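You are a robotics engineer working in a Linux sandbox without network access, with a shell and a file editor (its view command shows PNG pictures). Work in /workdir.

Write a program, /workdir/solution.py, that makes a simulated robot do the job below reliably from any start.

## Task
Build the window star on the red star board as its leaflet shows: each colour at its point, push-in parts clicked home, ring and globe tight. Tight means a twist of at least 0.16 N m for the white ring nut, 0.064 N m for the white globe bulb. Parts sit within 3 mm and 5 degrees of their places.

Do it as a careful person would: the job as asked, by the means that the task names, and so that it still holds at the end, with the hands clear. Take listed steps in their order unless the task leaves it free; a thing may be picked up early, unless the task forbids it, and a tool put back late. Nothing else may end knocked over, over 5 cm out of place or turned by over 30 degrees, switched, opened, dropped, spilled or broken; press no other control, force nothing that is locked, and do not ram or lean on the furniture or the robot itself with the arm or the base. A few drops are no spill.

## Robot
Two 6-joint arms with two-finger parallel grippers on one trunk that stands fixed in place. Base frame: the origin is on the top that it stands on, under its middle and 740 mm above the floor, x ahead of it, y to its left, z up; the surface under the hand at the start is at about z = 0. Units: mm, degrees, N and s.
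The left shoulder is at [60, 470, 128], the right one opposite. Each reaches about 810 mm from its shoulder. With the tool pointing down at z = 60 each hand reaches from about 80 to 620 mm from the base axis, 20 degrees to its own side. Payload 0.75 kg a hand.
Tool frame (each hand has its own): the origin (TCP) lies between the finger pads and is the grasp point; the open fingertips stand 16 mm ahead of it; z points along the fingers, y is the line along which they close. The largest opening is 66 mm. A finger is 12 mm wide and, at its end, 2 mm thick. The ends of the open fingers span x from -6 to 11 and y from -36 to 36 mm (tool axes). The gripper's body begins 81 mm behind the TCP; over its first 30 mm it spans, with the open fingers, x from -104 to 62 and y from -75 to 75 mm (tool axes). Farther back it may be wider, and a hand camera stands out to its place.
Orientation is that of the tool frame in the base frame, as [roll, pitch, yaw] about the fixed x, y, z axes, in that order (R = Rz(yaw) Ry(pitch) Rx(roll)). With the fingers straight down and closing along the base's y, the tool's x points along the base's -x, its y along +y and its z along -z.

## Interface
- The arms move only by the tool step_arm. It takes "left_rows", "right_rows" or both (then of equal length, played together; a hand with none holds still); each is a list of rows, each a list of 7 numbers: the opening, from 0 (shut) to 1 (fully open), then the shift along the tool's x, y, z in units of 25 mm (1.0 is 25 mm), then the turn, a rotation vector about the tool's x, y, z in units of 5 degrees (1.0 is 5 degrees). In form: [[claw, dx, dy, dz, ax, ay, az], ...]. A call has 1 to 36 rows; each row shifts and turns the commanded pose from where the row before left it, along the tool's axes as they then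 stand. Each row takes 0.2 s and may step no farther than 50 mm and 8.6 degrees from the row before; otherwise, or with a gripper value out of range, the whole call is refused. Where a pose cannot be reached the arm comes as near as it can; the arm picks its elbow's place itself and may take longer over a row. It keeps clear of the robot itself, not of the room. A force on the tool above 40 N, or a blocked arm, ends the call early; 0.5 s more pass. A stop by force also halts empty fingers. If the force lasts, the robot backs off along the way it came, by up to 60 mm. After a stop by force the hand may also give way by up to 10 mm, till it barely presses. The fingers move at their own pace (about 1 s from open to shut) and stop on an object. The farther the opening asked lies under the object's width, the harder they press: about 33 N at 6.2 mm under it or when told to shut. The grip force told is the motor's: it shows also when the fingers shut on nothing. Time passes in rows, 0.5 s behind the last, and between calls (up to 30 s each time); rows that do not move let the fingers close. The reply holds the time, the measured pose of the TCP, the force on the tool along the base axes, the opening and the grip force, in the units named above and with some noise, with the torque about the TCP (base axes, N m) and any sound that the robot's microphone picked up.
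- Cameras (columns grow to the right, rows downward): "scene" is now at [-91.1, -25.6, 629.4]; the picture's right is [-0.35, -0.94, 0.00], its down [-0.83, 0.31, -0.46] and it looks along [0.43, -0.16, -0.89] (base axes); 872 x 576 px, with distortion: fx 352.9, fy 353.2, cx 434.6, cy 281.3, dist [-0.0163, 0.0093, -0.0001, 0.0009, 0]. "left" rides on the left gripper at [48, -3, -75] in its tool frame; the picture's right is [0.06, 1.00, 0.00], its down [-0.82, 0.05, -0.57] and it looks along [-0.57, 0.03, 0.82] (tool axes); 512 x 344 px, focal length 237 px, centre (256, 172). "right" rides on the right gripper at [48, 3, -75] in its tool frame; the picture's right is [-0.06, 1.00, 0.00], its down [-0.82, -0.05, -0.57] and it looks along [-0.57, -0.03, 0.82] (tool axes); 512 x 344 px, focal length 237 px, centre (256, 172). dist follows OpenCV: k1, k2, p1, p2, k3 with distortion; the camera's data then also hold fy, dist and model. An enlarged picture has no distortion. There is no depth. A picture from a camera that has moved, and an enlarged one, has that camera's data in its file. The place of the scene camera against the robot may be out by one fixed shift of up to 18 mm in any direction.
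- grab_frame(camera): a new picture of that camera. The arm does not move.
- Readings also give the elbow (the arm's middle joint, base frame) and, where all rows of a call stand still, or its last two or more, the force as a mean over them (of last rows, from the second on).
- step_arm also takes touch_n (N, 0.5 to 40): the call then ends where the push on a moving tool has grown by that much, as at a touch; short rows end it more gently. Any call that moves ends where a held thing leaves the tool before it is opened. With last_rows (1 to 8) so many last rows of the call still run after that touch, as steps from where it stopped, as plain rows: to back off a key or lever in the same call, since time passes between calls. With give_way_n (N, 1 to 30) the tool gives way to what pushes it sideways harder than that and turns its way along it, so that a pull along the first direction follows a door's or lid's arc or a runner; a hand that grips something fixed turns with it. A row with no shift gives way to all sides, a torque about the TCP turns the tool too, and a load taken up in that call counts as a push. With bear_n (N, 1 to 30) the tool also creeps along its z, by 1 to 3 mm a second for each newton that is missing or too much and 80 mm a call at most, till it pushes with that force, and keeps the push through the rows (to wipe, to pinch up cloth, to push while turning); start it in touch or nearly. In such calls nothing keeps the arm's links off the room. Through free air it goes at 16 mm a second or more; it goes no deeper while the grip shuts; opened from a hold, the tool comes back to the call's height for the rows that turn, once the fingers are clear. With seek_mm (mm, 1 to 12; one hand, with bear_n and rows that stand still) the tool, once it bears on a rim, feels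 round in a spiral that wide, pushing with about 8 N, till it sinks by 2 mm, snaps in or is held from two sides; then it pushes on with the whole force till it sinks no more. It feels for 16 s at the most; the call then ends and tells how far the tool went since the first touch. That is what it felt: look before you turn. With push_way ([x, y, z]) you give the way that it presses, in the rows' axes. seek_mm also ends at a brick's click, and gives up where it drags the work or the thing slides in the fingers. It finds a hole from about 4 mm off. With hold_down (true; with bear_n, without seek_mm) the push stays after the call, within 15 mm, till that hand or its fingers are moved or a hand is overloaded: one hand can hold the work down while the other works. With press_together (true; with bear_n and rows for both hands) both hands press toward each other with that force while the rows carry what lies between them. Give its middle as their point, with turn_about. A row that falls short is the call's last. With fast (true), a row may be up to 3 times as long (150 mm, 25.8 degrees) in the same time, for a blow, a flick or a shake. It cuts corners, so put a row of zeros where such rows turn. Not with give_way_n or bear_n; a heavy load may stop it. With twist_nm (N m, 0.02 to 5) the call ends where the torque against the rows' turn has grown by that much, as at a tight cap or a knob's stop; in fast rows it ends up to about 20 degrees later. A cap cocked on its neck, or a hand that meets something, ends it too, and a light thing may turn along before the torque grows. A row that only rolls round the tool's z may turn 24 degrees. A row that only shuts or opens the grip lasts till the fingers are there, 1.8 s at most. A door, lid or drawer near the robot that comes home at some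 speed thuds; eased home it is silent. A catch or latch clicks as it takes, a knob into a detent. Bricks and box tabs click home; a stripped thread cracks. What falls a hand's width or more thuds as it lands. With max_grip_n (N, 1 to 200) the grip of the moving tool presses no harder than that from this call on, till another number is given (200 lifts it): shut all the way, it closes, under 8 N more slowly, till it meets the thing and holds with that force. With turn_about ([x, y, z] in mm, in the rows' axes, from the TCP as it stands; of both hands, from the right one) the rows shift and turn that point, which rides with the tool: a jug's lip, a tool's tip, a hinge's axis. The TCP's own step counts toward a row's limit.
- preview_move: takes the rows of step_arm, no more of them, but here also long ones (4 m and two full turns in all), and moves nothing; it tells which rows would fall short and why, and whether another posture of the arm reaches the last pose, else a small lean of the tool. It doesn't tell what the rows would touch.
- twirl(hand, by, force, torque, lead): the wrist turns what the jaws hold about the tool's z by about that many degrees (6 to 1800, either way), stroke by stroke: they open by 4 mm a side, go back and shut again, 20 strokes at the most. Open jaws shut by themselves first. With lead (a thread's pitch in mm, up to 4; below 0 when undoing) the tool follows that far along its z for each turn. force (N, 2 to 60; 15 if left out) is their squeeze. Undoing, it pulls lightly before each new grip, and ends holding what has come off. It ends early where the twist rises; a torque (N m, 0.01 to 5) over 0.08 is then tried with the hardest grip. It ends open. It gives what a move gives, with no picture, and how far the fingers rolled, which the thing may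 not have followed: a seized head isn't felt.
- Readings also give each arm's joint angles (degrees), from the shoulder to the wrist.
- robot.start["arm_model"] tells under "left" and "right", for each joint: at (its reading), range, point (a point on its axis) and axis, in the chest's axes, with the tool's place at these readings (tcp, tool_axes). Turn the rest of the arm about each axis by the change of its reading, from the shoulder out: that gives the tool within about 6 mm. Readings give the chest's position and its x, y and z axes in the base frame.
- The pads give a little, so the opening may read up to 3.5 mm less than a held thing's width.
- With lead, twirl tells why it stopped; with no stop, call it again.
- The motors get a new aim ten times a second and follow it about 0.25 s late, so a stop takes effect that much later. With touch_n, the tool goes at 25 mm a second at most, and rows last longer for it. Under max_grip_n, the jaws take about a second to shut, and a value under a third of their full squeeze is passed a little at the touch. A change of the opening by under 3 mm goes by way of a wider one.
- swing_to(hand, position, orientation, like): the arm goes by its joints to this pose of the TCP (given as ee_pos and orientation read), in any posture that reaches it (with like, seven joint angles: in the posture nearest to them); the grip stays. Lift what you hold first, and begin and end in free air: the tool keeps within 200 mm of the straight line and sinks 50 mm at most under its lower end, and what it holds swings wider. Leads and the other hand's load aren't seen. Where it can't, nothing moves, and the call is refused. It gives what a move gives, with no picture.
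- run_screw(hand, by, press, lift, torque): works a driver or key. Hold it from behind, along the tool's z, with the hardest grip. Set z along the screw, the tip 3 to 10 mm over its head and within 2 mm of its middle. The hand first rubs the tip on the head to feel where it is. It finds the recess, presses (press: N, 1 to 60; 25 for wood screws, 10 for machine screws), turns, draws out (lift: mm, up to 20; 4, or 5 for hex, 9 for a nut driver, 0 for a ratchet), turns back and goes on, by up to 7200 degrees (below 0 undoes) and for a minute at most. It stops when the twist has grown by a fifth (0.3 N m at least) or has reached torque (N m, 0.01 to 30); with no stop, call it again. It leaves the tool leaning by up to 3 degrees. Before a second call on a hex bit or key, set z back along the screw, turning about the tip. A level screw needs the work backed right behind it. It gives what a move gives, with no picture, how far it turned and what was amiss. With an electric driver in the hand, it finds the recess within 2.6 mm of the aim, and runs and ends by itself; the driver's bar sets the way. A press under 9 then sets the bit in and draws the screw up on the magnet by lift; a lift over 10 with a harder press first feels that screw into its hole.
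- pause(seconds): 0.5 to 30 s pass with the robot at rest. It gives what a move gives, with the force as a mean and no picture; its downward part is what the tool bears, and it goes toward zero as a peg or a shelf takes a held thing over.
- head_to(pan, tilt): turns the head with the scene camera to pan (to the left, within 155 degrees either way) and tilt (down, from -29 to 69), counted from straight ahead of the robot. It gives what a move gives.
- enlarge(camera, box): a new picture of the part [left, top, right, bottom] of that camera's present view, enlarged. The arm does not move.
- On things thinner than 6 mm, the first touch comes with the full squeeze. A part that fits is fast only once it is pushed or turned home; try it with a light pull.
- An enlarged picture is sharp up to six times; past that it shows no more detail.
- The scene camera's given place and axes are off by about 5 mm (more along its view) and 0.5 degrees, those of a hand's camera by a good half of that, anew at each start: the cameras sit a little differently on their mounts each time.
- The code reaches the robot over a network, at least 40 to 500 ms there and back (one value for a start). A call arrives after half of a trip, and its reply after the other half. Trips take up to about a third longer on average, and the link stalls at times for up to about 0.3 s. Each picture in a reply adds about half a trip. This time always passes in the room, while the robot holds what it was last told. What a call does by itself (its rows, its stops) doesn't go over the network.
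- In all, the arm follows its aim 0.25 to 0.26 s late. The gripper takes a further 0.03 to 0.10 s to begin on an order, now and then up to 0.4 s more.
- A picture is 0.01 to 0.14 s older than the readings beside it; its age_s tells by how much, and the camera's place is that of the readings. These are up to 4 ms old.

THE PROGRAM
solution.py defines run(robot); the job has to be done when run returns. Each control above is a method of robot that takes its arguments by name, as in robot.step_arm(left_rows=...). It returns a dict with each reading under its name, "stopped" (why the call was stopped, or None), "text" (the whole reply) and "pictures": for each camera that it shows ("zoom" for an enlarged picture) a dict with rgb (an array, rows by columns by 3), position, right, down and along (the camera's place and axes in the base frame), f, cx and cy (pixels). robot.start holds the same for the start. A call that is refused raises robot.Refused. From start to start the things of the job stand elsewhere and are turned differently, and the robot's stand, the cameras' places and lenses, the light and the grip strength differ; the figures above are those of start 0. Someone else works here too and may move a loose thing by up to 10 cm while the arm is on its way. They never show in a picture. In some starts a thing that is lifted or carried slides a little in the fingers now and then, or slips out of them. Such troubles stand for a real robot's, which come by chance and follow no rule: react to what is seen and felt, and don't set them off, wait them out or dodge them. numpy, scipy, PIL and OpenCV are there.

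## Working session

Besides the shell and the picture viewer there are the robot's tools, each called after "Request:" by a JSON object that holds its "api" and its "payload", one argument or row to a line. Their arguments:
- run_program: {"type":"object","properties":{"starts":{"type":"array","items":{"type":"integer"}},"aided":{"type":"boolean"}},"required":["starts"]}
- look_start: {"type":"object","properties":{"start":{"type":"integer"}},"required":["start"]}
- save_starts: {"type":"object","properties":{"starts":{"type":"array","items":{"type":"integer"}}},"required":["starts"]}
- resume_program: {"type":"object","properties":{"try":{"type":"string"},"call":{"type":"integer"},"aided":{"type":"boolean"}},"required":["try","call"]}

Start 0 reads:
clock: 0.0
left_ee_pos: [395.7, 471.7, 251.4]
left_orientation: [-179.9, -1.1, -179.9]
left_wrist_force: [-1.1, 0.8, -0.2]
left_moment: [0.03, -0.01, -0.01]
left_gripper_width: 65.9
left_finger_force: 0.1
left_joint angles: [-0.3, -3.7, 0.0, 89.9, 0.1, 94.9, -0.3]
left_elbow: [99.9, 470.2, 431.0]
right_ee_pos: [324.0, -359.7, 257.7]
right_orientation: [-179.5, -1.0, -179.9]
right_wrist_force: [-0.9, 0.0, -0.2]
right_moment: [-0.01, -0.07, 0.01]
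right_gripper_width: 65.9
right_finger_force: 0.1
right_joint angles: [22.7, -12.9, 0.0, 98.3, -0.1, 95.8, 22.6]
right_elbow: [52.1, -473.1, 434.1]
chest position: [-0.1, -0.1, 127.9]
chest axes: [[1.0, 0.0, 0.0], [0.0, 1.0, 0.0], [0.0, 0.0, 1.0]]
head pan, tilt: [-20.4, 62.6]
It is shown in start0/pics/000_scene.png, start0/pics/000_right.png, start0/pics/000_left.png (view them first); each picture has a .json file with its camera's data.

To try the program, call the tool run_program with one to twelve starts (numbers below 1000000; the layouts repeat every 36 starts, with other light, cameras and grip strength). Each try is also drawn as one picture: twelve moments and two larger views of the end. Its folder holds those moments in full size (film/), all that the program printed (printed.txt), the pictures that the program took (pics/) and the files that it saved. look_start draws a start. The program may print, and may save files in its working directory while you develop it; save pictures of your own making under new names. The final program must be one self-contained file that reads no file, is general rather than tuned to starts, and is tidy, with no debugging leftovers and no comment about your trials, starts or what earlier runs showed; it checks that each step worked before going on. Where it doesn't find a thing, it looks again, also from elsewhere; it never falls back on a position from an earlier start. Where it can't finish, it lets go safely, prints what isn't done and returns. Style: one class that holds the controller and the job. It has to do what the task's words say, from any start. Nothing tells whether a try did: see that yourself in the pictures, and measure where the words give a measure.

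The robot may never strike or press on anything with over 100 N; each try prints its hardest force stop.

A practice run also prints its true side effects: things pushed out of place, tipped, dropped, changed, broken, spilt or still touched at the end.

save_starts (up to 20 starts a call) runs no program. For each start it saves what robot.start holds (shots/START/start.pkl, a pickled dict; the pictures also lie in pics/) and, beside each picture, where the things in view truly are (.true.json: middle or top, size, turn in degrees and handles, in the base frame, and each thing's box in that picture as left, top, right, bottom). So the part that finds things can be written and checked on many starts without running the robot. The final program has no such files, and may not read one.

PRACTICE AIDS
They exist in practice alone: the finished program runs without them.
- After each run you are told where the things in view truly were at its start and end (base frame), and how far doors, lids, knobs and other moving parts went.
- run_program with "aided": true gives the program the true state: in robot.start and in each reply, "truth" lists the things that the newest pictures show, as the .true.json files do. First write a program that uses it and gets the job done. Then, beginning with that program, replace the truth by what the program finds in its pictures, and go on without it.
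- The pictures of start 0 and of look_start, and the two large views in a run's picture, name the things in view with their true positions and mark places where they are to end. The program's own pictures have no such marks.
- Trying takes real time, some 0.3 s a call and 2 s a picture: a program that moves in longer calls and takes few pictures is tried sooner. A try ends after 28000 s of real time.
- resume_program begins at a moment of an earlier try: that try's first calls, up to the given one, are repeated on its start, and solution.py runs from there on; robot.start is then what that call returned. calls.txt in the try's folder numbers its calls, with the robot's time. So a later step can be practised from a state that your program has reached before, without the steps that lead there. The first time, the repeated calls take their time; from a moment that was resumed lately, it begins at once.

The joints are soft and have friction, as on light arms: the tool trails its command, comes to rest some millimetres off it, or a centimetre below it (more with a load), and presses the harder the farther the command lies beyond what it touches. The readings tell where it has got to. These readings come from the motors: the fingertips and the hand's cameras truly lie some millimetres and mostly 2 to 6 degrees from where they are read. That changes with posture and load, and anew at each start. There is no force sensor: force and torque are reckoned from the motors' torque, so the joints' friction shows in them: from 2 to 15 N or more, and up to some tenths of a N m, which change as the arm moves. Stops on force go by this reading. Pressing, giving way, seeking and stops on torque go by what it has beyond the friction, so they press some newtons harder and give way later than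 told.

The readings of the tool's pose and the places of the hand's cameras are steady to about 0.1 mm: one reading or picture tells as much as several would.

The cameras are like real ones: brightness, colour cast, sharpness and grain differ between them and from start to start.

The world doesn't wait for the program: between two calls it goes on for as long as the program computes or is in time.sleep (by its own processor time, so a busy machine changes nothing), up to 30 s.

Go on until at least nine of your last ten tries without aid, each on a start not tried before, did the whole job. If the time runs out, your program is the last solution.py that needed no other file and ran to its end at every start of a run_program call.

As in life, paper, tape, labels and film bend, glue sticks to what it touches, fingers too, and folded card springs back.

```bash
cd /workdir; ls -laR . | head -50; nproc; free -g; python3 -c "import cv2, numpy, scipy; print(cv2.__version__, numpy.__version__, scipy.__version__)"; for f in start0/pics/*.json; do echo $f; cat $f; echo; done
```

```text
.:
total 16
drwxr-xr-x  4 agent agent 4096 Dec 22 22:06 .
drwxr-xr-x 22 root  root  4096 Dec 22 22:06 ..
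drwxr-xr-x  2 agent agent 4096 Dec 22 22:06 pics
drwxr-xr-x  3 agent agent 4096 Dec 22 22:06 start0

./pics:
total 8
drwxr-xr-x 2 agent agent 4096 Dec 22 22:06 .
drwxr-xr-x 4 agent agent 4096 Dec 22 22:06 ..

./start0:
total 12
drwxr-xr-x 3 agent agent 4096 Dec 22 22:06 .
drwxr-xr-x 4 agent agent 4096 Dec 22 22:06 ..
drwxr-xr-x 2 agent agent 4096 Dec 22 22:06 pics

./start0/pics:
total 1188
drwxr-xr-x 2 agent agent   4096 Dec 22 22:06 .
drwxr-xr-x 3 agent agent   4096 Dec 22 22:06 ..
-rw-r--r-- 1 agent agent    195 Jan  1  1970 000_left.json
-rw-r--r-- 1 agent agent 281924 Jan  1  1970 000_left.png
-rw-r--r-- 1 agent agent    198 Jan  1  1970 000_right.json
-rw-r--r-- 1 agent agent 259445 Jan  1  1970 000_right.png
-rw-r--r-- 1 agent agent    273 Jan  1  1970 000_scene.json
-rw-r--r-- 1 agent agent 651058 Jan  1  1970 000_scene.png
2
               total        used        free      shared  buff/cache   available
Mem:               3           0           3           0           0           3
Swap:              0           0           0
4.12.0 2.3.5 1.16.1
start0/pics/000_left.json
{"position": [349.9, 468.6, 327.2], "right": [-0.0606, 0.9981, -0.0003], "down": [0.8278, 0.0505, 0.5587], "along": [0.5577, 0.0336, -0.8294], "f": 236.8, "cx": 256.0, "cy": 172.0, "age_s": 0.05}
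start0/pics/000_right.json
{"position": [277.8, -357.2, 333.6], "right": [0.0585, 0.9983, -0.0103], "down": [0.8272, -0.0427, 0.5602], "along": [0.5588, -0.0414, -0.8283], "f": 236.8, "cx": 256.0, "cy": 172.0, "age_s": 0.049}
start0/pics/000_scene.json
{"position": [-91.1, -25.6, 629.4], "right": [-0.3482, -0.9374, 0.0], "down": [-0.8325, 0.3092, -0.4597], "along": [0.4309, -0.16, -0.8881], "f": 352.9, "cx": 434.6, "cy": 281.3, "fy": 353.2, "dist": [-0.0163, 0.0093, -0.0001, 0.0009, 0], "model": "radial", "age_s": 0.034}
```

View /workdir/start0/pics/000_scene.png

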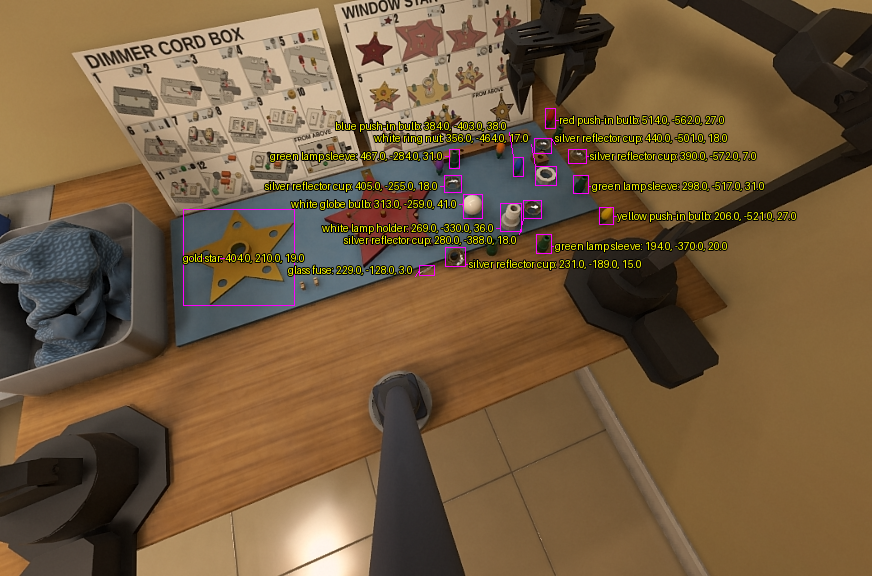

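View /workdir/start0/pics/000_right.png

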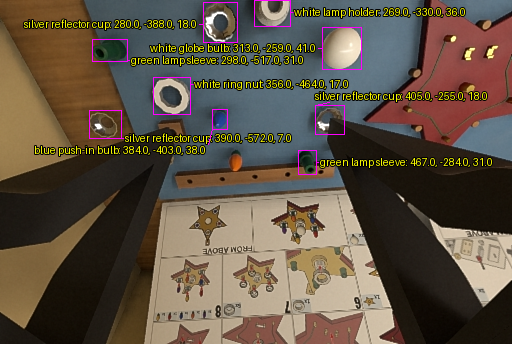

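View /workdir/start0/pics/000_left.png

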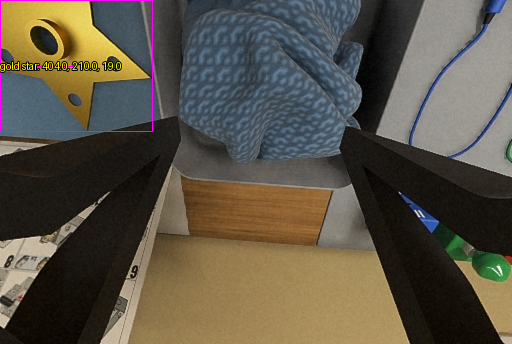

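Request:
{"api": "save_starts", "payload": {
  "starts": [0,1,2,3,4,5,6,7,8,9,10,11,12,13,14,15,16,17]
}}

```text
shots/0: start.pkl, pics/000_scene.true.json, pics/000_right.true.json, pics/000_left.true.json
shots/1: start.pkl, pics/000_scene.true.json, pics/000_right.true.json, pics/000_left.true.json
shots/2: start.pkl, pics/000_scene.true.json, pics/000_right.true.json, pics/000_left.true.json
shots/3: start.pkl, pics/000_scene.true.json, pics/000_right.true.json, pics/000_left.true.json
shots/4: start.pkl, pics/000_scene.true.json, pics/000_right.true.json, pics/000_left.true.json
shots/5: start.pkl, pics/000_scene.true.json, pics/000_right.true.json, pics/000_left.true.json
shots/6: start.pkl, pics/000_scene.true.json, pics/000_right.true.json, pics/000_left.true.json
shots/7: start.pkl, pics/000_scene.true.json, pics/000_right.true.json, pics/000_left.true.json
shots/8: start.pkl, pics/000_scene.true.json, pics/000_right.true.json, pics/000_left.true.json
shots/9: start.pkl, pics/000_scene.true.json, pics/000_right.true.json, pics/000_left.true.json
shots/10: start.pkl, pics/000_scene.true.json, pics/000_right.true.json, pics/000_left.true.json
shots/11: start.pkl, pics/000_scene.true.json, pics/000_right.true.json, pics/000_left.true.json
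shots/12: start.pkl, pics/000_scene.true.json, pics/000_right.true.json, pics/000_left.true.json
shots/13: start.pkl, pics/000_scene.true.json, pics/000_right.true.json, pics/000_left.true.json
shots/14: start.pkl, pics/000_scene.true.json, pics/000_right.true.json, pics/000_left.true.json
shots/15: start.pkl, pics/000_scene.true.json, pics/000_right.true.json, pics/000_left.true.json
shots/16: start.pkl, pics/000_scene.true.json, pics/000_right.true.json, pics/000_left.true.json
shots/17: start.pkl, pics/000_scene.true.json, pics/000_right.true.json, pics/000_left.true.json
```

```bash
cd /workdir; ls -R shots | head -30; cat shots/0/pics/*scene.true.json
```

```text
shots:
0
1
10
11
12
13
14
15
16
17
2
3
4
5
6
7
8
9

shots/0:
pics
start.pkl

shots/0/pics:
000_left.json
000_left.png
000_left.true.json
000_right.json
000_right.png
{"time_s": 0.0, "things": [{"name": "gold star", "centre": [404.0, 210.0, 19.0], "size": [224.0, 213.0, 16.0], "yaw": -90.0, "tilt": 0, "foot_top_z": [11.0, 27.0], "box": [183, 209, 294, 305]}, {"name": "silver reflector cup", "centre": [231.0, -189.0, 15.0], "size": [38.0, 37.0, 14.0], "yaw": -25.0, "tilt": 45, "foot_top_z": [-7.0, 37.0], "box": [445, 247, 465, 266]}, {"name": "silver reflector cup", "centre": [390.0, -572.0, 7.0], "size": [38.0, 37.0, 14.0], "yaw": -136.0, "tilt": 0, "foot_top_z": [0.0, 14.0], "box": [568, 149, 586, 163]}, {"name": "silver reflector cup", "centre": [280.0, -388.0, 18.0], "size": [38.0, 37.0, 14.0], "yaw": 171.0, "tilt": 0, "foot_top_z": [11.0, 25.0], "box": [523, 200, 541, 218]}, {"name": "silver reflector cup", "centre": [440.0, -501.0, 18.0], "size": [38.0, 37.0, 14.0], "yaw": 31.0, "tilt": 0, "foot_top_z": [11.0, 25.0], "box": [534, 138, 551, 153]}, {"name": "silver reflector cup", "centre": [405.0, -255.0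, 18.0], "size": [38.0, 37.0, 14.0], "yaw": -90.0, "tilt": 0, "foot_top_z": [11.0, 25.0], "box": [444, 175, 461, 192]}, {"name": "glass fuse", "centre": [229.0, -128.0, 3.0], "size": [32.0, 6.0, 6.0], "yaw": 103.0, "tilt": 0, "foot_top_z": [0.0, 6.0], "box": [419, 265, 434, 275]}, {"name": "white lamp holder", "centre": [269.0, -330.0, 36.0], "size": [38.0, 36.0, 50.0], "yaw": -119.0, "tilt": 0, "foot_top_z": [11.0, 61.0], "box": [500, 203, 521, 231]}, {"name": "white ring nut", "centre": [356.0, -464.0, 17.0], "size": [45.0, 45.0, 12.0], "yaw": -138.0, "tilt": 0, "foot_top_z": [11.0, 23.0], "box": [535, 166, 556, 185]}, {"name": "white globe bulb", "centre": [313.0, -259.0, 41.0], "size": [40.0, 40.0, 60.0], "yaw": -29.0, "tilt": 0, "foot_top_z": [11.0, 71.0], "box": [463, 194, 482, 218]}, {"name": "green lamp sleeve", "centre": [194.0, -370.0, 20.0], "size": [22.0, 22.0, 40.0], "yaw": -174.0, "tilt": 0, "foot_top_z": [0.0, 40.0], "box": [536, 234, 551, 253]}, {"name": "yellow push-in bulb", "centre": [206.0, -521.0, 27.0], "size": [19.0, 18.0, 54.0], "yaw": -13.0, "tilt": 0, "foot_top_z": [0.0, 54.0], "box": [599, 207, 613, 224]}, {"name": "green lamp sleeve", "centre": [467.0, -284.0, 31.0], "size": [22.0, 22.0, 40.0], "yaw": 113.0, "tilt": 0, "foot_top_z": [11.0, 51.0], "box": [449, 149, 459, 168]}, {"name": "red push-in bulb", "centre": [514.0, -562.0, 27.0], "size": [19.0, 18.0, 54.0], "yaw": 42.0, "tilt": 0, "foot_top_z": [0.0, 54.0], "box": [545, 108, 555, 128]}, {"name": "green lamp sleeve", "centre": [298.0, -517.0, 31.0], "size": [22.0, 22.0, 40.0], "yaw": 31.0, "tilt": 0, "foot_top_z": [11.0, 51.0], "box": [573, 175, 588, 193]}, {"name": "blue push-in bulb", "centre": [384.0, -403.0, 38.0], "size": [19.0, 18.0, 54.0], "yaw": 119.0, "tilt": 0, "foot_top_z": [11.0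, 65.0], "box": [513, 157, 523, 176]}]}
```

```bash
cd /workdir; python3 - <<'E'
import pickle, json, numpy as np
d=pickle.load(open('shots/0/start.pkl','rb'))
for k,v in d.items():
    if k=='pictures':
        for c,p in v.items(): print(c,{a:(b.shape if a=='rgb' else b) for a,b in p.items()})
    else: print(k, v)
E
cat > solution.py <<'E'
def run(robot):
    print(robot.start.get('truth'))
    print([a for a in dir(robot)])
    r = robot.step_arm(right_rows=[[1,0,-1.5,0,0,0,0]]*4)
    print(r['text'])
    print(r.keys(), r['pictures'].keys())
    r = robot.head_to(pan=-20, tilt=45)
    print(r['text'])
    print(r['pictures'].keys())
    r = robot.grab_frame(camera='scene')
    print(r['text'])
E
```

```text
stopped None
text clock: 0.0
left_ee_pos: [395.7, 471.7, 251.4]
left_orientation: [-179.9, -1.1, -179.9]
left_wrist_force: [-1.1, 0.8, -0.2]
left_moment: [0.03, -0.01, -0.01]
left_gripper_width: 65.9
left_finger_force: 0.1
left_joint angles: [-0.3, -3.7, 0.0, 89.9, 0.1, 94.9, -0.3]
left_elbow: [99.9, 470.2, 431.0]
right_ee_pos: [324.0, -359.7, 257.7]
right_orientation: [-179.5, -1.0, -179.9]
right_wrist_force: [-0.9, 0.0, -0.2]
right_moment: [-0.01, -0.07, 0.01]
right_gripper_width: 65.9
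right_finger_force: 0.1
right_joint angles: [22.7, -12.9, 0.0, 98.3, -0.1, 95.8, 22.6]
right_elbow: [52.1, -473.1, 434.1]
chest position: [-0.1, -0.1, 127.9]
chest axes: [[1.0, 0.0, 0.0], [0.0, 1.0, 0.0], [0.0, 0.0, 1.0]]
head pan, tilt: [-20.4, 62.6]
clock 0.0
left_ee_pos [395.7, 471.7, 251.4]
left_orientation [-179.9, -1.1, -179.9]
left_wrist_force [-1.1, 0.8, -0.2]
left_moment [0.03, -0.01, -0.01]
left_gripper_width 65.9
left_finger_force 0.1
left_joint angles [-0.3, -3.7, 0.0, 89.9, 0.1, 94.9, -0.3]
left_elbow [99.9, 470.2, 431.0]
right_ee_pos [324.0, -359.7, 257.7]
right_orientation [-179.5, -1.0, -179.9]
right_wrist_force [-0.9, 0.0, -0.2]
right_moment [-0.01, -0.07, 0.01]
right_gripper_width 65.9
right_finger_force 0.1
right_joint angles [22.7, -12.9, 0.0, 98.3, -0.1, 95.8, 22.6]
right_elbow [52.1, -473.1, 434.1]
chest position [-0.1, -0.1, 127.9]
chest axes [[1.0, 0.0, 0.0], [0.0, 1.0, 0.0], [0.0, 0.0, 1.0]]
head pan, tilt [-20.4, 62.6]
scene {'position': array([-91.1, -25.6, 629.4]), 'right': array([-0.3482, -0.9374,  0.    ]), 'down': array([-0.8325,  0.3092, -0.4597]), 'along': array([ 0.4309, -0.16  , -0.8881]), 'f': 352.9, 'cx': 434.6, 'cy': 281.3, 'fy': 353.2, 'dist': array([-0.0163,  0.0093, -0.0001,  0.0009,  0.    ]), 'model': 'radial', 'age_s': 0.034, 'rgb': (576, 872, 3)}
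right {'position': array([ 277.8, -357.2,  333.6]), 'right': array([ 0.0585,  0.9983, -0.0103]), 'down': array([ 0.8272, -0.0427,  0.5602]), 'along': array([ 0.5588, -0.0414, -0.8283]), 'f': 236.8, 'cx': 256.0, 'cy': 172.0, 'age_s': 0.049, 'rgb': (344, 512, 3)}
left {'position': array([349.9, 468.6, 327.2]), 'right': array([-6.060e-02,  9.981e-01, -3.000e-04]), 'down': array([0.8278, 0.0505, 0.5587]), 'along': array([ 0.5577,  0.0336, -0.8294]), 'f': 236.8, 'cx': 256.0, 'cy': 172.0, 'age_s': 0.05, 'rgb': (344, 512, 3)}
arm_model {'left': {'at': [-0.31, -3.67, 0.0, 89.88, 0.06, 94.94, -0.28], 'range': [[-175.0, 175.0], [-104.0, 70.0], [0.0, 0.0], [2.0, 178.0], [-175.0, 175.0], [-105.0, 126.0], [-175.0, 175.0]], 'point': [[60.0, 470.0, -48.0], [60.0, 470.0, 0.0], [60.0, 470.0, 0.0], [100.2, 470.2, 303.2], [299.8, 471.3, 316.4], [399.6, 471.8, 323.0], [397.5, 471.7, 218.3]], 'axis': [[0.0, 0.0, -1.0], [-0.0054, 1.0, 0.0], [0.0, 0.0, 0.0], [-0.0054, 1.0, 0.0], [-0.9978, -0.0054, -0.0661], [-0.0053, 1.0, -0.001], [0.0202, 0.0011, 0.9998]], 'slides': [False, False, False, False, False, False, False], 'tcp': [395.6, 471.6, 123.3], 'tool_axes': [[-0.9998, -0.0011, 0.0194], [-0.0011, 1.0, -0.0011], [-0.0194, -0.0011, -0.9998]]}, 'right': {'at': [22.73, -12.86, 0.0, 98.3, -0.05, 95.76, 22.59], 'range': [[-175.0, 175.0], [-104.0, 70.0], [0.0, 0.0], [2.0, 178.0], [-175.0, 175.0], [-105.0, 126.0], [-175.0, 175.0]], 'point': [[60.0, -470.0, -48.0], [60.0, -470.0, 0.0], [60.0, -470.0, 0.0], [52.0, -473.4, 305.8], [235.9, -396.3, 321.6], [327.8, -357.8, 329.6], [325.8, -358.8, 224.8]], 'axis': [[0.0, 0.0, 1.0], [-0.3864, 0.9224, 0.0], [0.0, 0.0, 0.0], [-0.3864, 0.9224, 0.0], [0.9194, 0.3851, 0.0793], [-0.3863, 0.9224, -0.0009], [-0.019, -0.009, -0.9998]], 'slides': [False, False, False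, False, False, False, False], 'tcp': [324.1, -359.6, 129.9], 'tool_axes': [[-0.9998, -0.0015, 0.0182], [-0.0016, 1.0, -0.009], [-0.0182, -0.009, -0.9998]]}}
```

Request:
{"api": "run_program", "payload": {
  "starts": [0],
  "aided": true
}}

```text
start 0: the program ran to its end; ended at 4 s after 3 calls; force stops 0; side effects: none; picture: runs/002_start0/film.png
truly, at the start (base frame, mm): gold star middle [404.0, 210.0, 19.0], turned -90.0 degrees; silver reflector cup middle [231.0, -189.0, 15.0], turned -25.0 degrees; silver reflector cup middle [390.0, -572.0, 7.0], turned -136.0 degrees; silver reflector cup middle [280.0, -388.0, 18.0], turned 171.0 degrees; silver reflector cup middle [440.0, -501.0, 18.0], turned 31.0 degrees; silver reflector cup middle [405.0, -255.0, 18.0], turned -90.0 degrees; glass fuse middle [229.0, -128.0, 3.0], turned 103.0 degrees; white lamp holder middle [269.0, -330.0, 36.0], turned -119.0 degrees; white ring nut middle [356.0, -464.0, 17.0], turned -138.0 degrees; white globe bulb middle [313.0, -259.0, 41.0], turned -29.0 degrees; green lamp sleeve middle [194.0, -370.0, 20.0], turned -174.0 degrees; yellow push-in bulb middle [206.0, -521.0, 27.0], turned -13.0 degrees; green lamp sleeve middle [467.0, -284.0, 31.0], turned 113.0 degrees; red push-in bulb middle [514.0, -562.0, 27.0], turned 42.0 degrees; green lamp sleeve middle [298.0, -517.0, 31.0], turned 31.0 degrees; blue push-in bulb middle [384.0, -403.0, 38.0], turned 119.0 degrees
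truly, at the end (base frame, mm): gold star middle [404.0, 210.0, 19.0], turned -90.0 degrees; silver reflector cup middle [231.0, -189.0, 15.0], turned -25.0 degrees; silver reflector cup middle [390.0, -572.0, 7.0], turned -136.0 degrees; silver reflector cup middle [280.0, -388.0, 18.0], turned 171.0 degrees; silver reflector cup middle [440.0, -501.0, 18.0], turned 31.0 degrees; silver reflector cup middle [405.0, -255.0, 18.0], turned -90.0 degrees; glass fuse middle [229.0, -128.0, 3.0], turned 103.0 degrees; white lamp holder middle [269.0, -330.0, 36.0], turned -119.0 degrees; white ring nut middle [356.0, -464.0, 17.0], turned -138.0 degrees; white globe bulb middle [313.0, -259.0, 41.0], turned -29.0 degrees; green lamp sleeve middle [194.0, -370.0, 20.0], turned -174.0 degrees; yellow push-in bulb middle [206.0, -521.0, 27.0], turned -13.0 degrees; green lamp sleeve middle [467.0, -284.0, 31.0], turned 113.0 degrees; red push-in bulb middle [514.0, -562.0, 27.0], turned 42.0 degrees; green lamp sleeve middle [298.0, -517.0, 31.0], turned 31.0 degrees; blue push-in bulb middle [384.0, -403.0, 38.0], turned 119.0 degrees
t_top_z': [11.0, 65.0]}]
['Refused', '__class__', '__delattr__', '__dict__', '__dir__', '__doc__', '__eq__', '__firstlineno__', '__format__', '__ge__', '__getattr__', '__getattribute__', '__getstate__', '__gt__', '__hash__', '__init__', '__init_subclass__', '__le__', '__lt__', '__module__', '__ne__', '__new__', '__reduce__', '__reduce_ex__', '__repr__', '__setattr__', '__sizeof__', '__static_attributes__', '__str__', '__subclasshook__', '__weakref__', '_answer', '_n', 'start']
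clock: 1.5
left_ee_pos: [395.8, 471.8, 251.4]
left_orientation: [-180.0, -1.1, -179.9]
left_wrist_force: [-1.2, 0.8, -0.4]
left_moment: [-0.03, 0.05, -0.01]
left_gripper_width: 65.9
left_finger_force: 0.1
left_joint angles: [-0.3, -3.7, 0.0, 89.9, 0.0, 94.9, -0.3]
left_elbow: [99.9, 470.2, 431.0]
right_ee_pos: [325.9, -508.1, 256.6]
right_orientation: [-179.9, -1.0, -179.9]
right_wrist_force: [3.8, -0.5, 2.3]
right_moment: [0.08, 0.06, -0.09]
right_gripper_width: 65.9
right_finger_force: 0.0
right_joint angles: [-8.0, -16.3, 0.0, 101.7, -0.2, 95.6, -8.1]
right_elbow: [33.1, -465.9, 433.0]
right joints allow a turn about the tool's z of: [180.0, -160.0]
chest position: [-0.1, -0.1, 127.9]
chest axes: [[1.0, 0.0, 0.0], [0.0, 1.0, 0.0], [0.0, 0.0, 1.0]]
head pan, tilt: [-20.4, 62.6]
dict_keys(['stopped', 'text', 'clock', 'left_ee_pos', 'left_orientation', 'left_wrist_force', 'left_moment', 'left_gripper_width', 'left_finger_force', 'left_joint angles', 'left_elbow', 'right_ee_pos', 'right_orientation', 'right_wrist_force', 'right_moment', 'right_gripper_width', 'right_finger_force', 'right_joint angles', 'right_elbow', "right joints allow a turn about the tool's z of", 'chest position', 'chest axes', 'head pan, tilt', 'truth', 'pictures']) dict_keys([])
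clock: 3.2
left_ee_pos: [395.8, 471.8, 251.5]
left_orientation: [-180.0, -1.1, -179.9]
left_wrist_force: [-0.6, 0.3, -0.3]
left_moment: [-0.06, -0.01, -0.04]
left_gripper_width: 65.9
left_finger_force: 0.0
left_joint angles: [-0.3, -3.7, 0.0, 89.9, 0.0, 94.9, -0.3]
left_elbow: [99.9, 470.2, 431.0]
right_ee_pos: [325.8, -508.3, 256.4]
right_orientation: [-179.9, -1.0, -179.8]
right_wrist_force: [3.9, -0.3, 2.3]
right_moment: [-0.03, 0.07, -0.1]
right_gripper_width: 65.9
right_finger_force: 0.0
right_joint angles: [-8.1, -16.3, 0.0, 101.8, -0.2, 95.6, -8.3]
right_elbow: [33.1, -465.9, 433.0]
chest position: [-0.1, -0.1, 127.9]
chest axes: [[1.0, 0.0, 0.0], [0.0, 1.0, 0.0], [0.0, 0.0, 1.0]]
head pan, tilt: [-20.0, 45.0]
dict_keys([])
taken
```

```bash
cd /workdir; ls -R runs; cat runs/002_start0/calls.txt; head -c 1500 runs/002_start0/printed.txt
```

```text
runs:
002_start0

runs/002_start0:
calls.txt
film
film.png
pics
printed.txt
solution.py

runs/002_start0/film:
00_0s.png
01_0s.png
02_0s.png
03_3s.png
04_3s.png
05_3s.png
06_3s.png
07_3s.png
08_3s.png
09_4s.png
10_4s.png
11_4s.png

runs/002_start0/pics:
000_left.json
000_left.png
000_right.json
000_right.png
000_scene.json
000_scene.png
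003_scene.json
003_scene.png
1 1.5 s step_arm
2 3.2 s head_to
3 3.4 s grab_frame
[{'name': 'gold star', 'centre': [404.0, 210.0, 19.0], 'size': [224.0, 213.0, 16.0], 'yaw': -90.0, 'tilt': 0, 'foot_top_z': [11.0, 27.0]}, {'name': 'silver reflector cup', 'centre': [231.0, -189.0, 15.0], 'size': [38.0, 37.0, 14.0], 'yaw': -25.0, 'tilt': 45, 'foot_top_z': [-7.0, 37.0]}, {'name': 'silver reflector cup', 'centre': [390.0, -572.0, 7.0], 'size': [38.0, 37.0, 14.0], 'yaw': -136.0, 'tilt': 0, 'foot_top_z': [0.0, 14.0]}, {'name': 'silver reflector cup', 'centre': [280.0, -388.0, 18.0], 'size': [38.0, 37.0, 14.0], 'yaw': 171.0, 'tilt': 0, 'foot_top_z': [11.0, 25.0]}, {'name': 'silver reflector cup', 'centre': [440.0, -501.0, 18.0], 'size': [38.0, 37.0, 14.0], 'yaw': 31.0, 'tilt': 0, 'foot_top_z': [11.0, 25.0]}, {'name': 'silver reflector cup', 'centre': [405.0, -255.0, 18.0], 'size': [38.0, 37.0, 14.0], 'yaw': -90.0, 'tilt': 0, 'foot_top_z': [11.0, 25.0]}, {'name': 'glass fuse', 'centre': [229.0, -128.0, 3.0], 'size': [32.0, 6.0, 6.0], 'yaw': 103.0, 'tilt': 0, 'foot_top_z': [0.0, 6.0]}, {'name': 'white lamp holder', 'centre': [269.0, -330.0, 36.0], 'size': [38.0, 36.0, 50.0], 'yaw': -119.0, 'tilt': 0, 'foot_top_z': [11.0, 61.0]}, {'name': 'white ring nut', 'centre': [356.0, -464.0, 17.0], 'size': [45.0, 45.0, 12.0], 'yaw': -138.0, 'tilt': 0, 'foot_top_z': [11.0, 23.0]}, {'name': 'white globe bulb', 'centre': [313.0, -259.0, 41.0], 'size': [40.0, 40.0, 60.0], 'yaw': -29.0, 'tilt': 0, 'foot_top_z': [11.0, 71.0]}, {'name': 'green lamp sleeve', 'centre': [194.0, -370.0, 
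```

View /workdir/runs/002_start0/film.png

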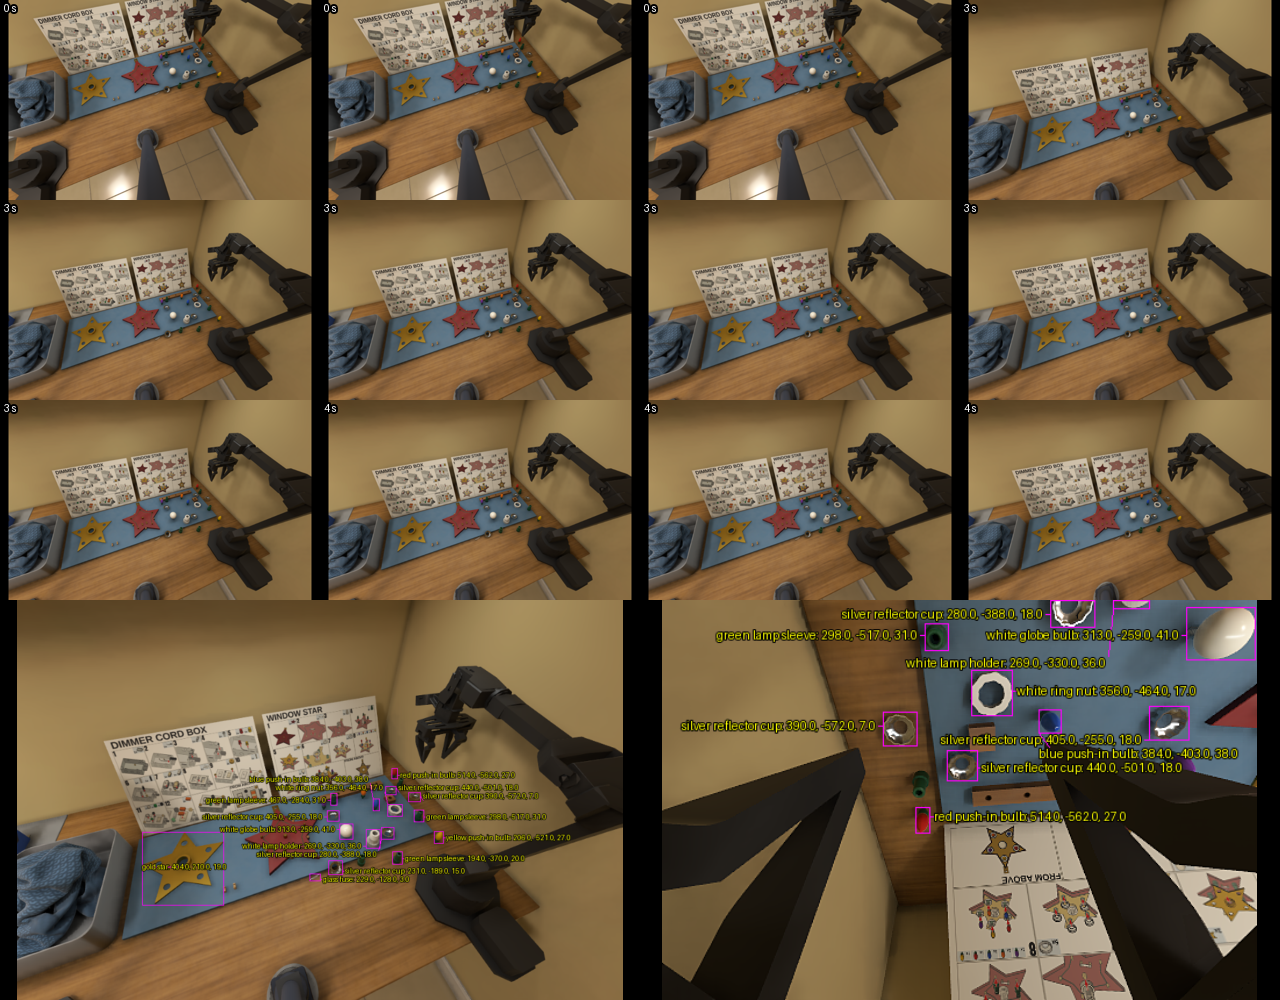

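```bash
cd /workdir; cat > solution.py <<'E'
def run(robot):
    r = robot.step_arm(right_rows=[[1,0,-1.5,0,0,0,0]]*4)
    r = robot.head_to(pan=-20, tilt=45)
    for box in ([340,130,545,270],[350,135,450,205],[430,130,530,200],[360,195,460,265],[430,185,530,255],[350,290,470,385],[450,240,620,380],[190,310,340,440]):
        r = robot.enlarge(camera='scene', box=box)
        print(r['text'], {k:(v.shape if k=='rgb' else v) for k,v in r['pictures']['zoom'].items()})
        print([(t['name'],t['centre']) for t in r.get('truth',[])])
E
```

```text
(no output)
```

Request:
{"api": "run_program", "payload": {
  "starts": [0],
  "aided": true
}}

```text
start 0: the program ran to its end; ended at 6 s after 10 calls; force stops 0; side effects: none; picture: runs/003_start0/film.png
truly, at the start (base frame, mm): gold star middle [404.0, 210.0, 19.0], turned -90.0 degrees; silver reflector cup middle [231.0, -189.0, 15.0], turned -25.0 degrees; silver reflector cup middle [390.0, -572.0, 7.0], turned -136.0 degrees; silver reflector cup middle [280.0, -388.0, 18.0], turned 171.0 degrees; silver reflector cup middle [440.0, -501.0, 18.0], turned 31.0 degrees; silver reflector cup middle [405.0, -255.0, 18.0], turned -90.0 degrees; glass fuse middle [229.0, -128.0, 3.0], turned 103.0 degrees; white lamp holder middle [269.0, -330.0, 36.0], turned -119.0 degrees; white ring nut middle [356.0, -464.0, 17.0], turned -138.0 degrees; white globe bulb middle [313.0, -259.0, 41.0], turned -29.0 degrees; green lamp sleeve middle [194.0, -370.0, 20.0], turned -174.0 degrees; yellow push-in bulb middle [206.0, -521.0, 27.0], turned -13.0 degrees; green lamp sleeve middle [467.0, -284.0, 31.0], turned 113.0 degrees; red push-in bulb middle [514.0, -562.0, 27.0], turned 42.0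 degrees; green lamp sleeve middle [298.0, -517.0, 31.0], turned 31.0 degrees; blue push-in bulb middle [384.0, -403.0, 38.0], turned 119.0 degrees
truly, at the end (base frame, mm): gold star middle [404.0, 210.0, 19.0], turned -90.0 degrees; silver reflector cup middle [231.0, -189.0, 15.0], turned -25.0 degrees; silver reflector cup middle [390.0, -572.0, 7.0], turned -136.0 degrees; silver reflector cup middle [280.0, -388.0, 18.0], turned 171.0 degrees; silver reflector cup middle [440.0, -501.0, 18.0], turned 31.0 degrees; silver reflector cup middle [405.0, -255.0, 18.0], turned -90.0 degrees; glass fuse middle [229.0, -128.0, 3.0], turned 103.0 degrees; white lamp holder middle [269.0, -330.0, 36.0], turned -119.0 degrees; white ring nut middle [356.0, -464.0, 17.0], turned -138.0 degrees; white globe bulb middle [313.0, -259.0, 41.0], turned -29.0 degrees; green lamp sleeve middle [194.0, -370.0, 20.0], turned -174.0 degrees; yellow push-in bulb middle [206.0, -521.0, 27.0], turned -13.0 degrees; green lamp sleeve middle [467.0, -284.0, 31.0], turned 113.0 degrees; red push-in bulb middle [514.0, -562.0, 27.0], turned 42.0 degrees; green lamp sleeve middle [298.0, -517.0, 31.0], turned 31.0 degrees; blue push-in bulb middle [384.0, -403.0, 38.0], turned 119.0 degrees
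e', [229.0, -128.0, 3.0]), ('white lamp holder', [269.0, -330.0, 36.0]), ('white ring nut', [356.0, -464.0, 17.0]), ('white globe bulb', [313.0, -259.0, 41.0]), ('green lamp sleeve', [194.0, -370.0, 20.0]), ('yellow push-in bulb', [206.0, -521.0, 27.0]), ('green lamp sleeve', [467.0, -284.0, 31.0]), ('red push-in bulb', [514.0, -562.0, 27.0]), ('green lamp sleeve', [298.0, -517.0, 31.0]), ('blue push-in bulb', [384.0, -403.0, 38.0])]
4.11 times; it has an f, cx and cy of its own {'position': array([-69.3, -33. , 655.8]), 'right': array([-0.3417, -0.9398,  0.    ]), 'down': array([-0.6645,  0.2416, -0.7072]), 'along': array([ 0.6646, -0.2417, -0.707 ]), 'f': 1450.9, 'cx': 21.9, 'cy': 169.9, 'age_s': 0.024, 'rgb': (577, 872, 3)}
[('gold star', [404.0, 210.0, 19.0]), ('silver reflector cup', [231.0, -189.0, 15.0]), ('silver reflector cup', [390.0, -572.0, 7.0]), ('silver reflector cup', [280.0, -388.0, 18.0]), ('silver reflector cup', [440.0, -501.0, 18.0]), ('silver reflector cup', [405.0, -255.0, 18.0]), ('glass fuse', [229.0, -128.0, 3.0]), ('white lamp holder', [269.0, -330.0, 36.0]), ('white ring nut', [356.0, -464.0, 17.0]), ('white globe bulb', [313.0, -259.0, 41.0]), ('green lamp sleeve', [194.0, -370.0, 20.0]), ('yellow push-in bulb', [206.0, -521.0, 27.0]), ('green lamp sleeve', [467.0, -284.0, 31.0]), ('red push-in bulb', [514.0, -562.0, 27.0]), ('green lamp sleeve', [298.0, -517.0, 31.0]), ('blue push-in bulb', [384.0, -403.0, 38.0])]
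4.40 times; it has an f, cx and cy of its own {'position': array([-69.3, -33. , 655.8]), 'right': array([-0.3417, -0.9398,  0.    ]), 'down': array([-0.6645,  0.2416, -0.7072]), 'along': array([ 0.6646, -0.2417, -0.707 ]), 'f': 1552.4, 'cx': 1187.4, 'cy': -126.3, 'age_s': 0.02, 'rgb': (577, 872, 3)}
[('gold star', [404.0, 210.0, 19.0]), ('silver reflector cup', [231.0, -189.0, 15.0]), ('silver reflector cup', [390.0, -572.0, 7.0]), ('silver reflector cup', [280.0, -388.0, 18.0]), ('silver reflector cup', [440.0, -501.0, 18.0]), ('silver reflector cup', [405.0, -255.0, 18.0]), ('glass fuse', [229.0, -128.0, 3.0]), ('white lamp holder', [269.0, -330.0, 36.0]), ('white ring nut', [356.0, -464.0, 17.0]), ('white globe bulb', [313.0, -259.0, 41.0]), ('green lamp sleeve', [194.0, -370.0, 20.0]), ('yellow push-in bulb', [206.0, -521.0, 27.0]), ('green lamp sleeve', [467.0, -284.0, 31.0]), ('red push-in bulb', [514.0, -562.0, 27.0]), ('green lamp sleeve', [298.0, -517.0, 31.0]), ('blue push-in bulb', [384.0, -403.0, 38.0])]
```

View /workdir/runs/003_start0/pics/003_zoom.png

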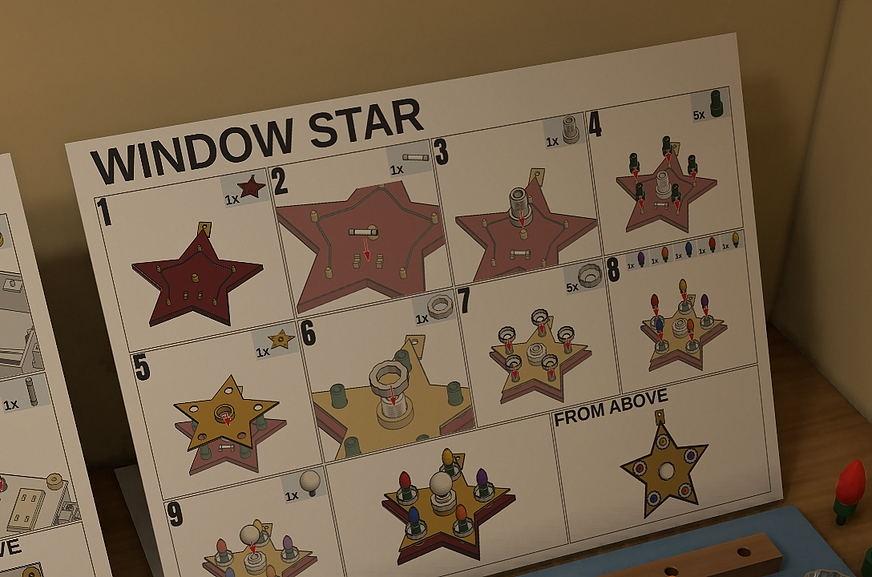

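```bash
cd /workdir; ls runs/003_start0/pics
```

```text
000_left.json
000_left.png
000_right.json
000_right.png
000_scene.json
000_scene.png
003_zoom.json
003_zoom.png
004_zoom.json
004_zoom.png
005_zoom.json
005_zoom.png
006_zoom.json
006_zoom.png
007_zoom.json
007_zoom.png
009_zoom.json
009_zoom.png
010_zoom.json
010_zoom.png
011_zoom.json
011_zoom.png
```

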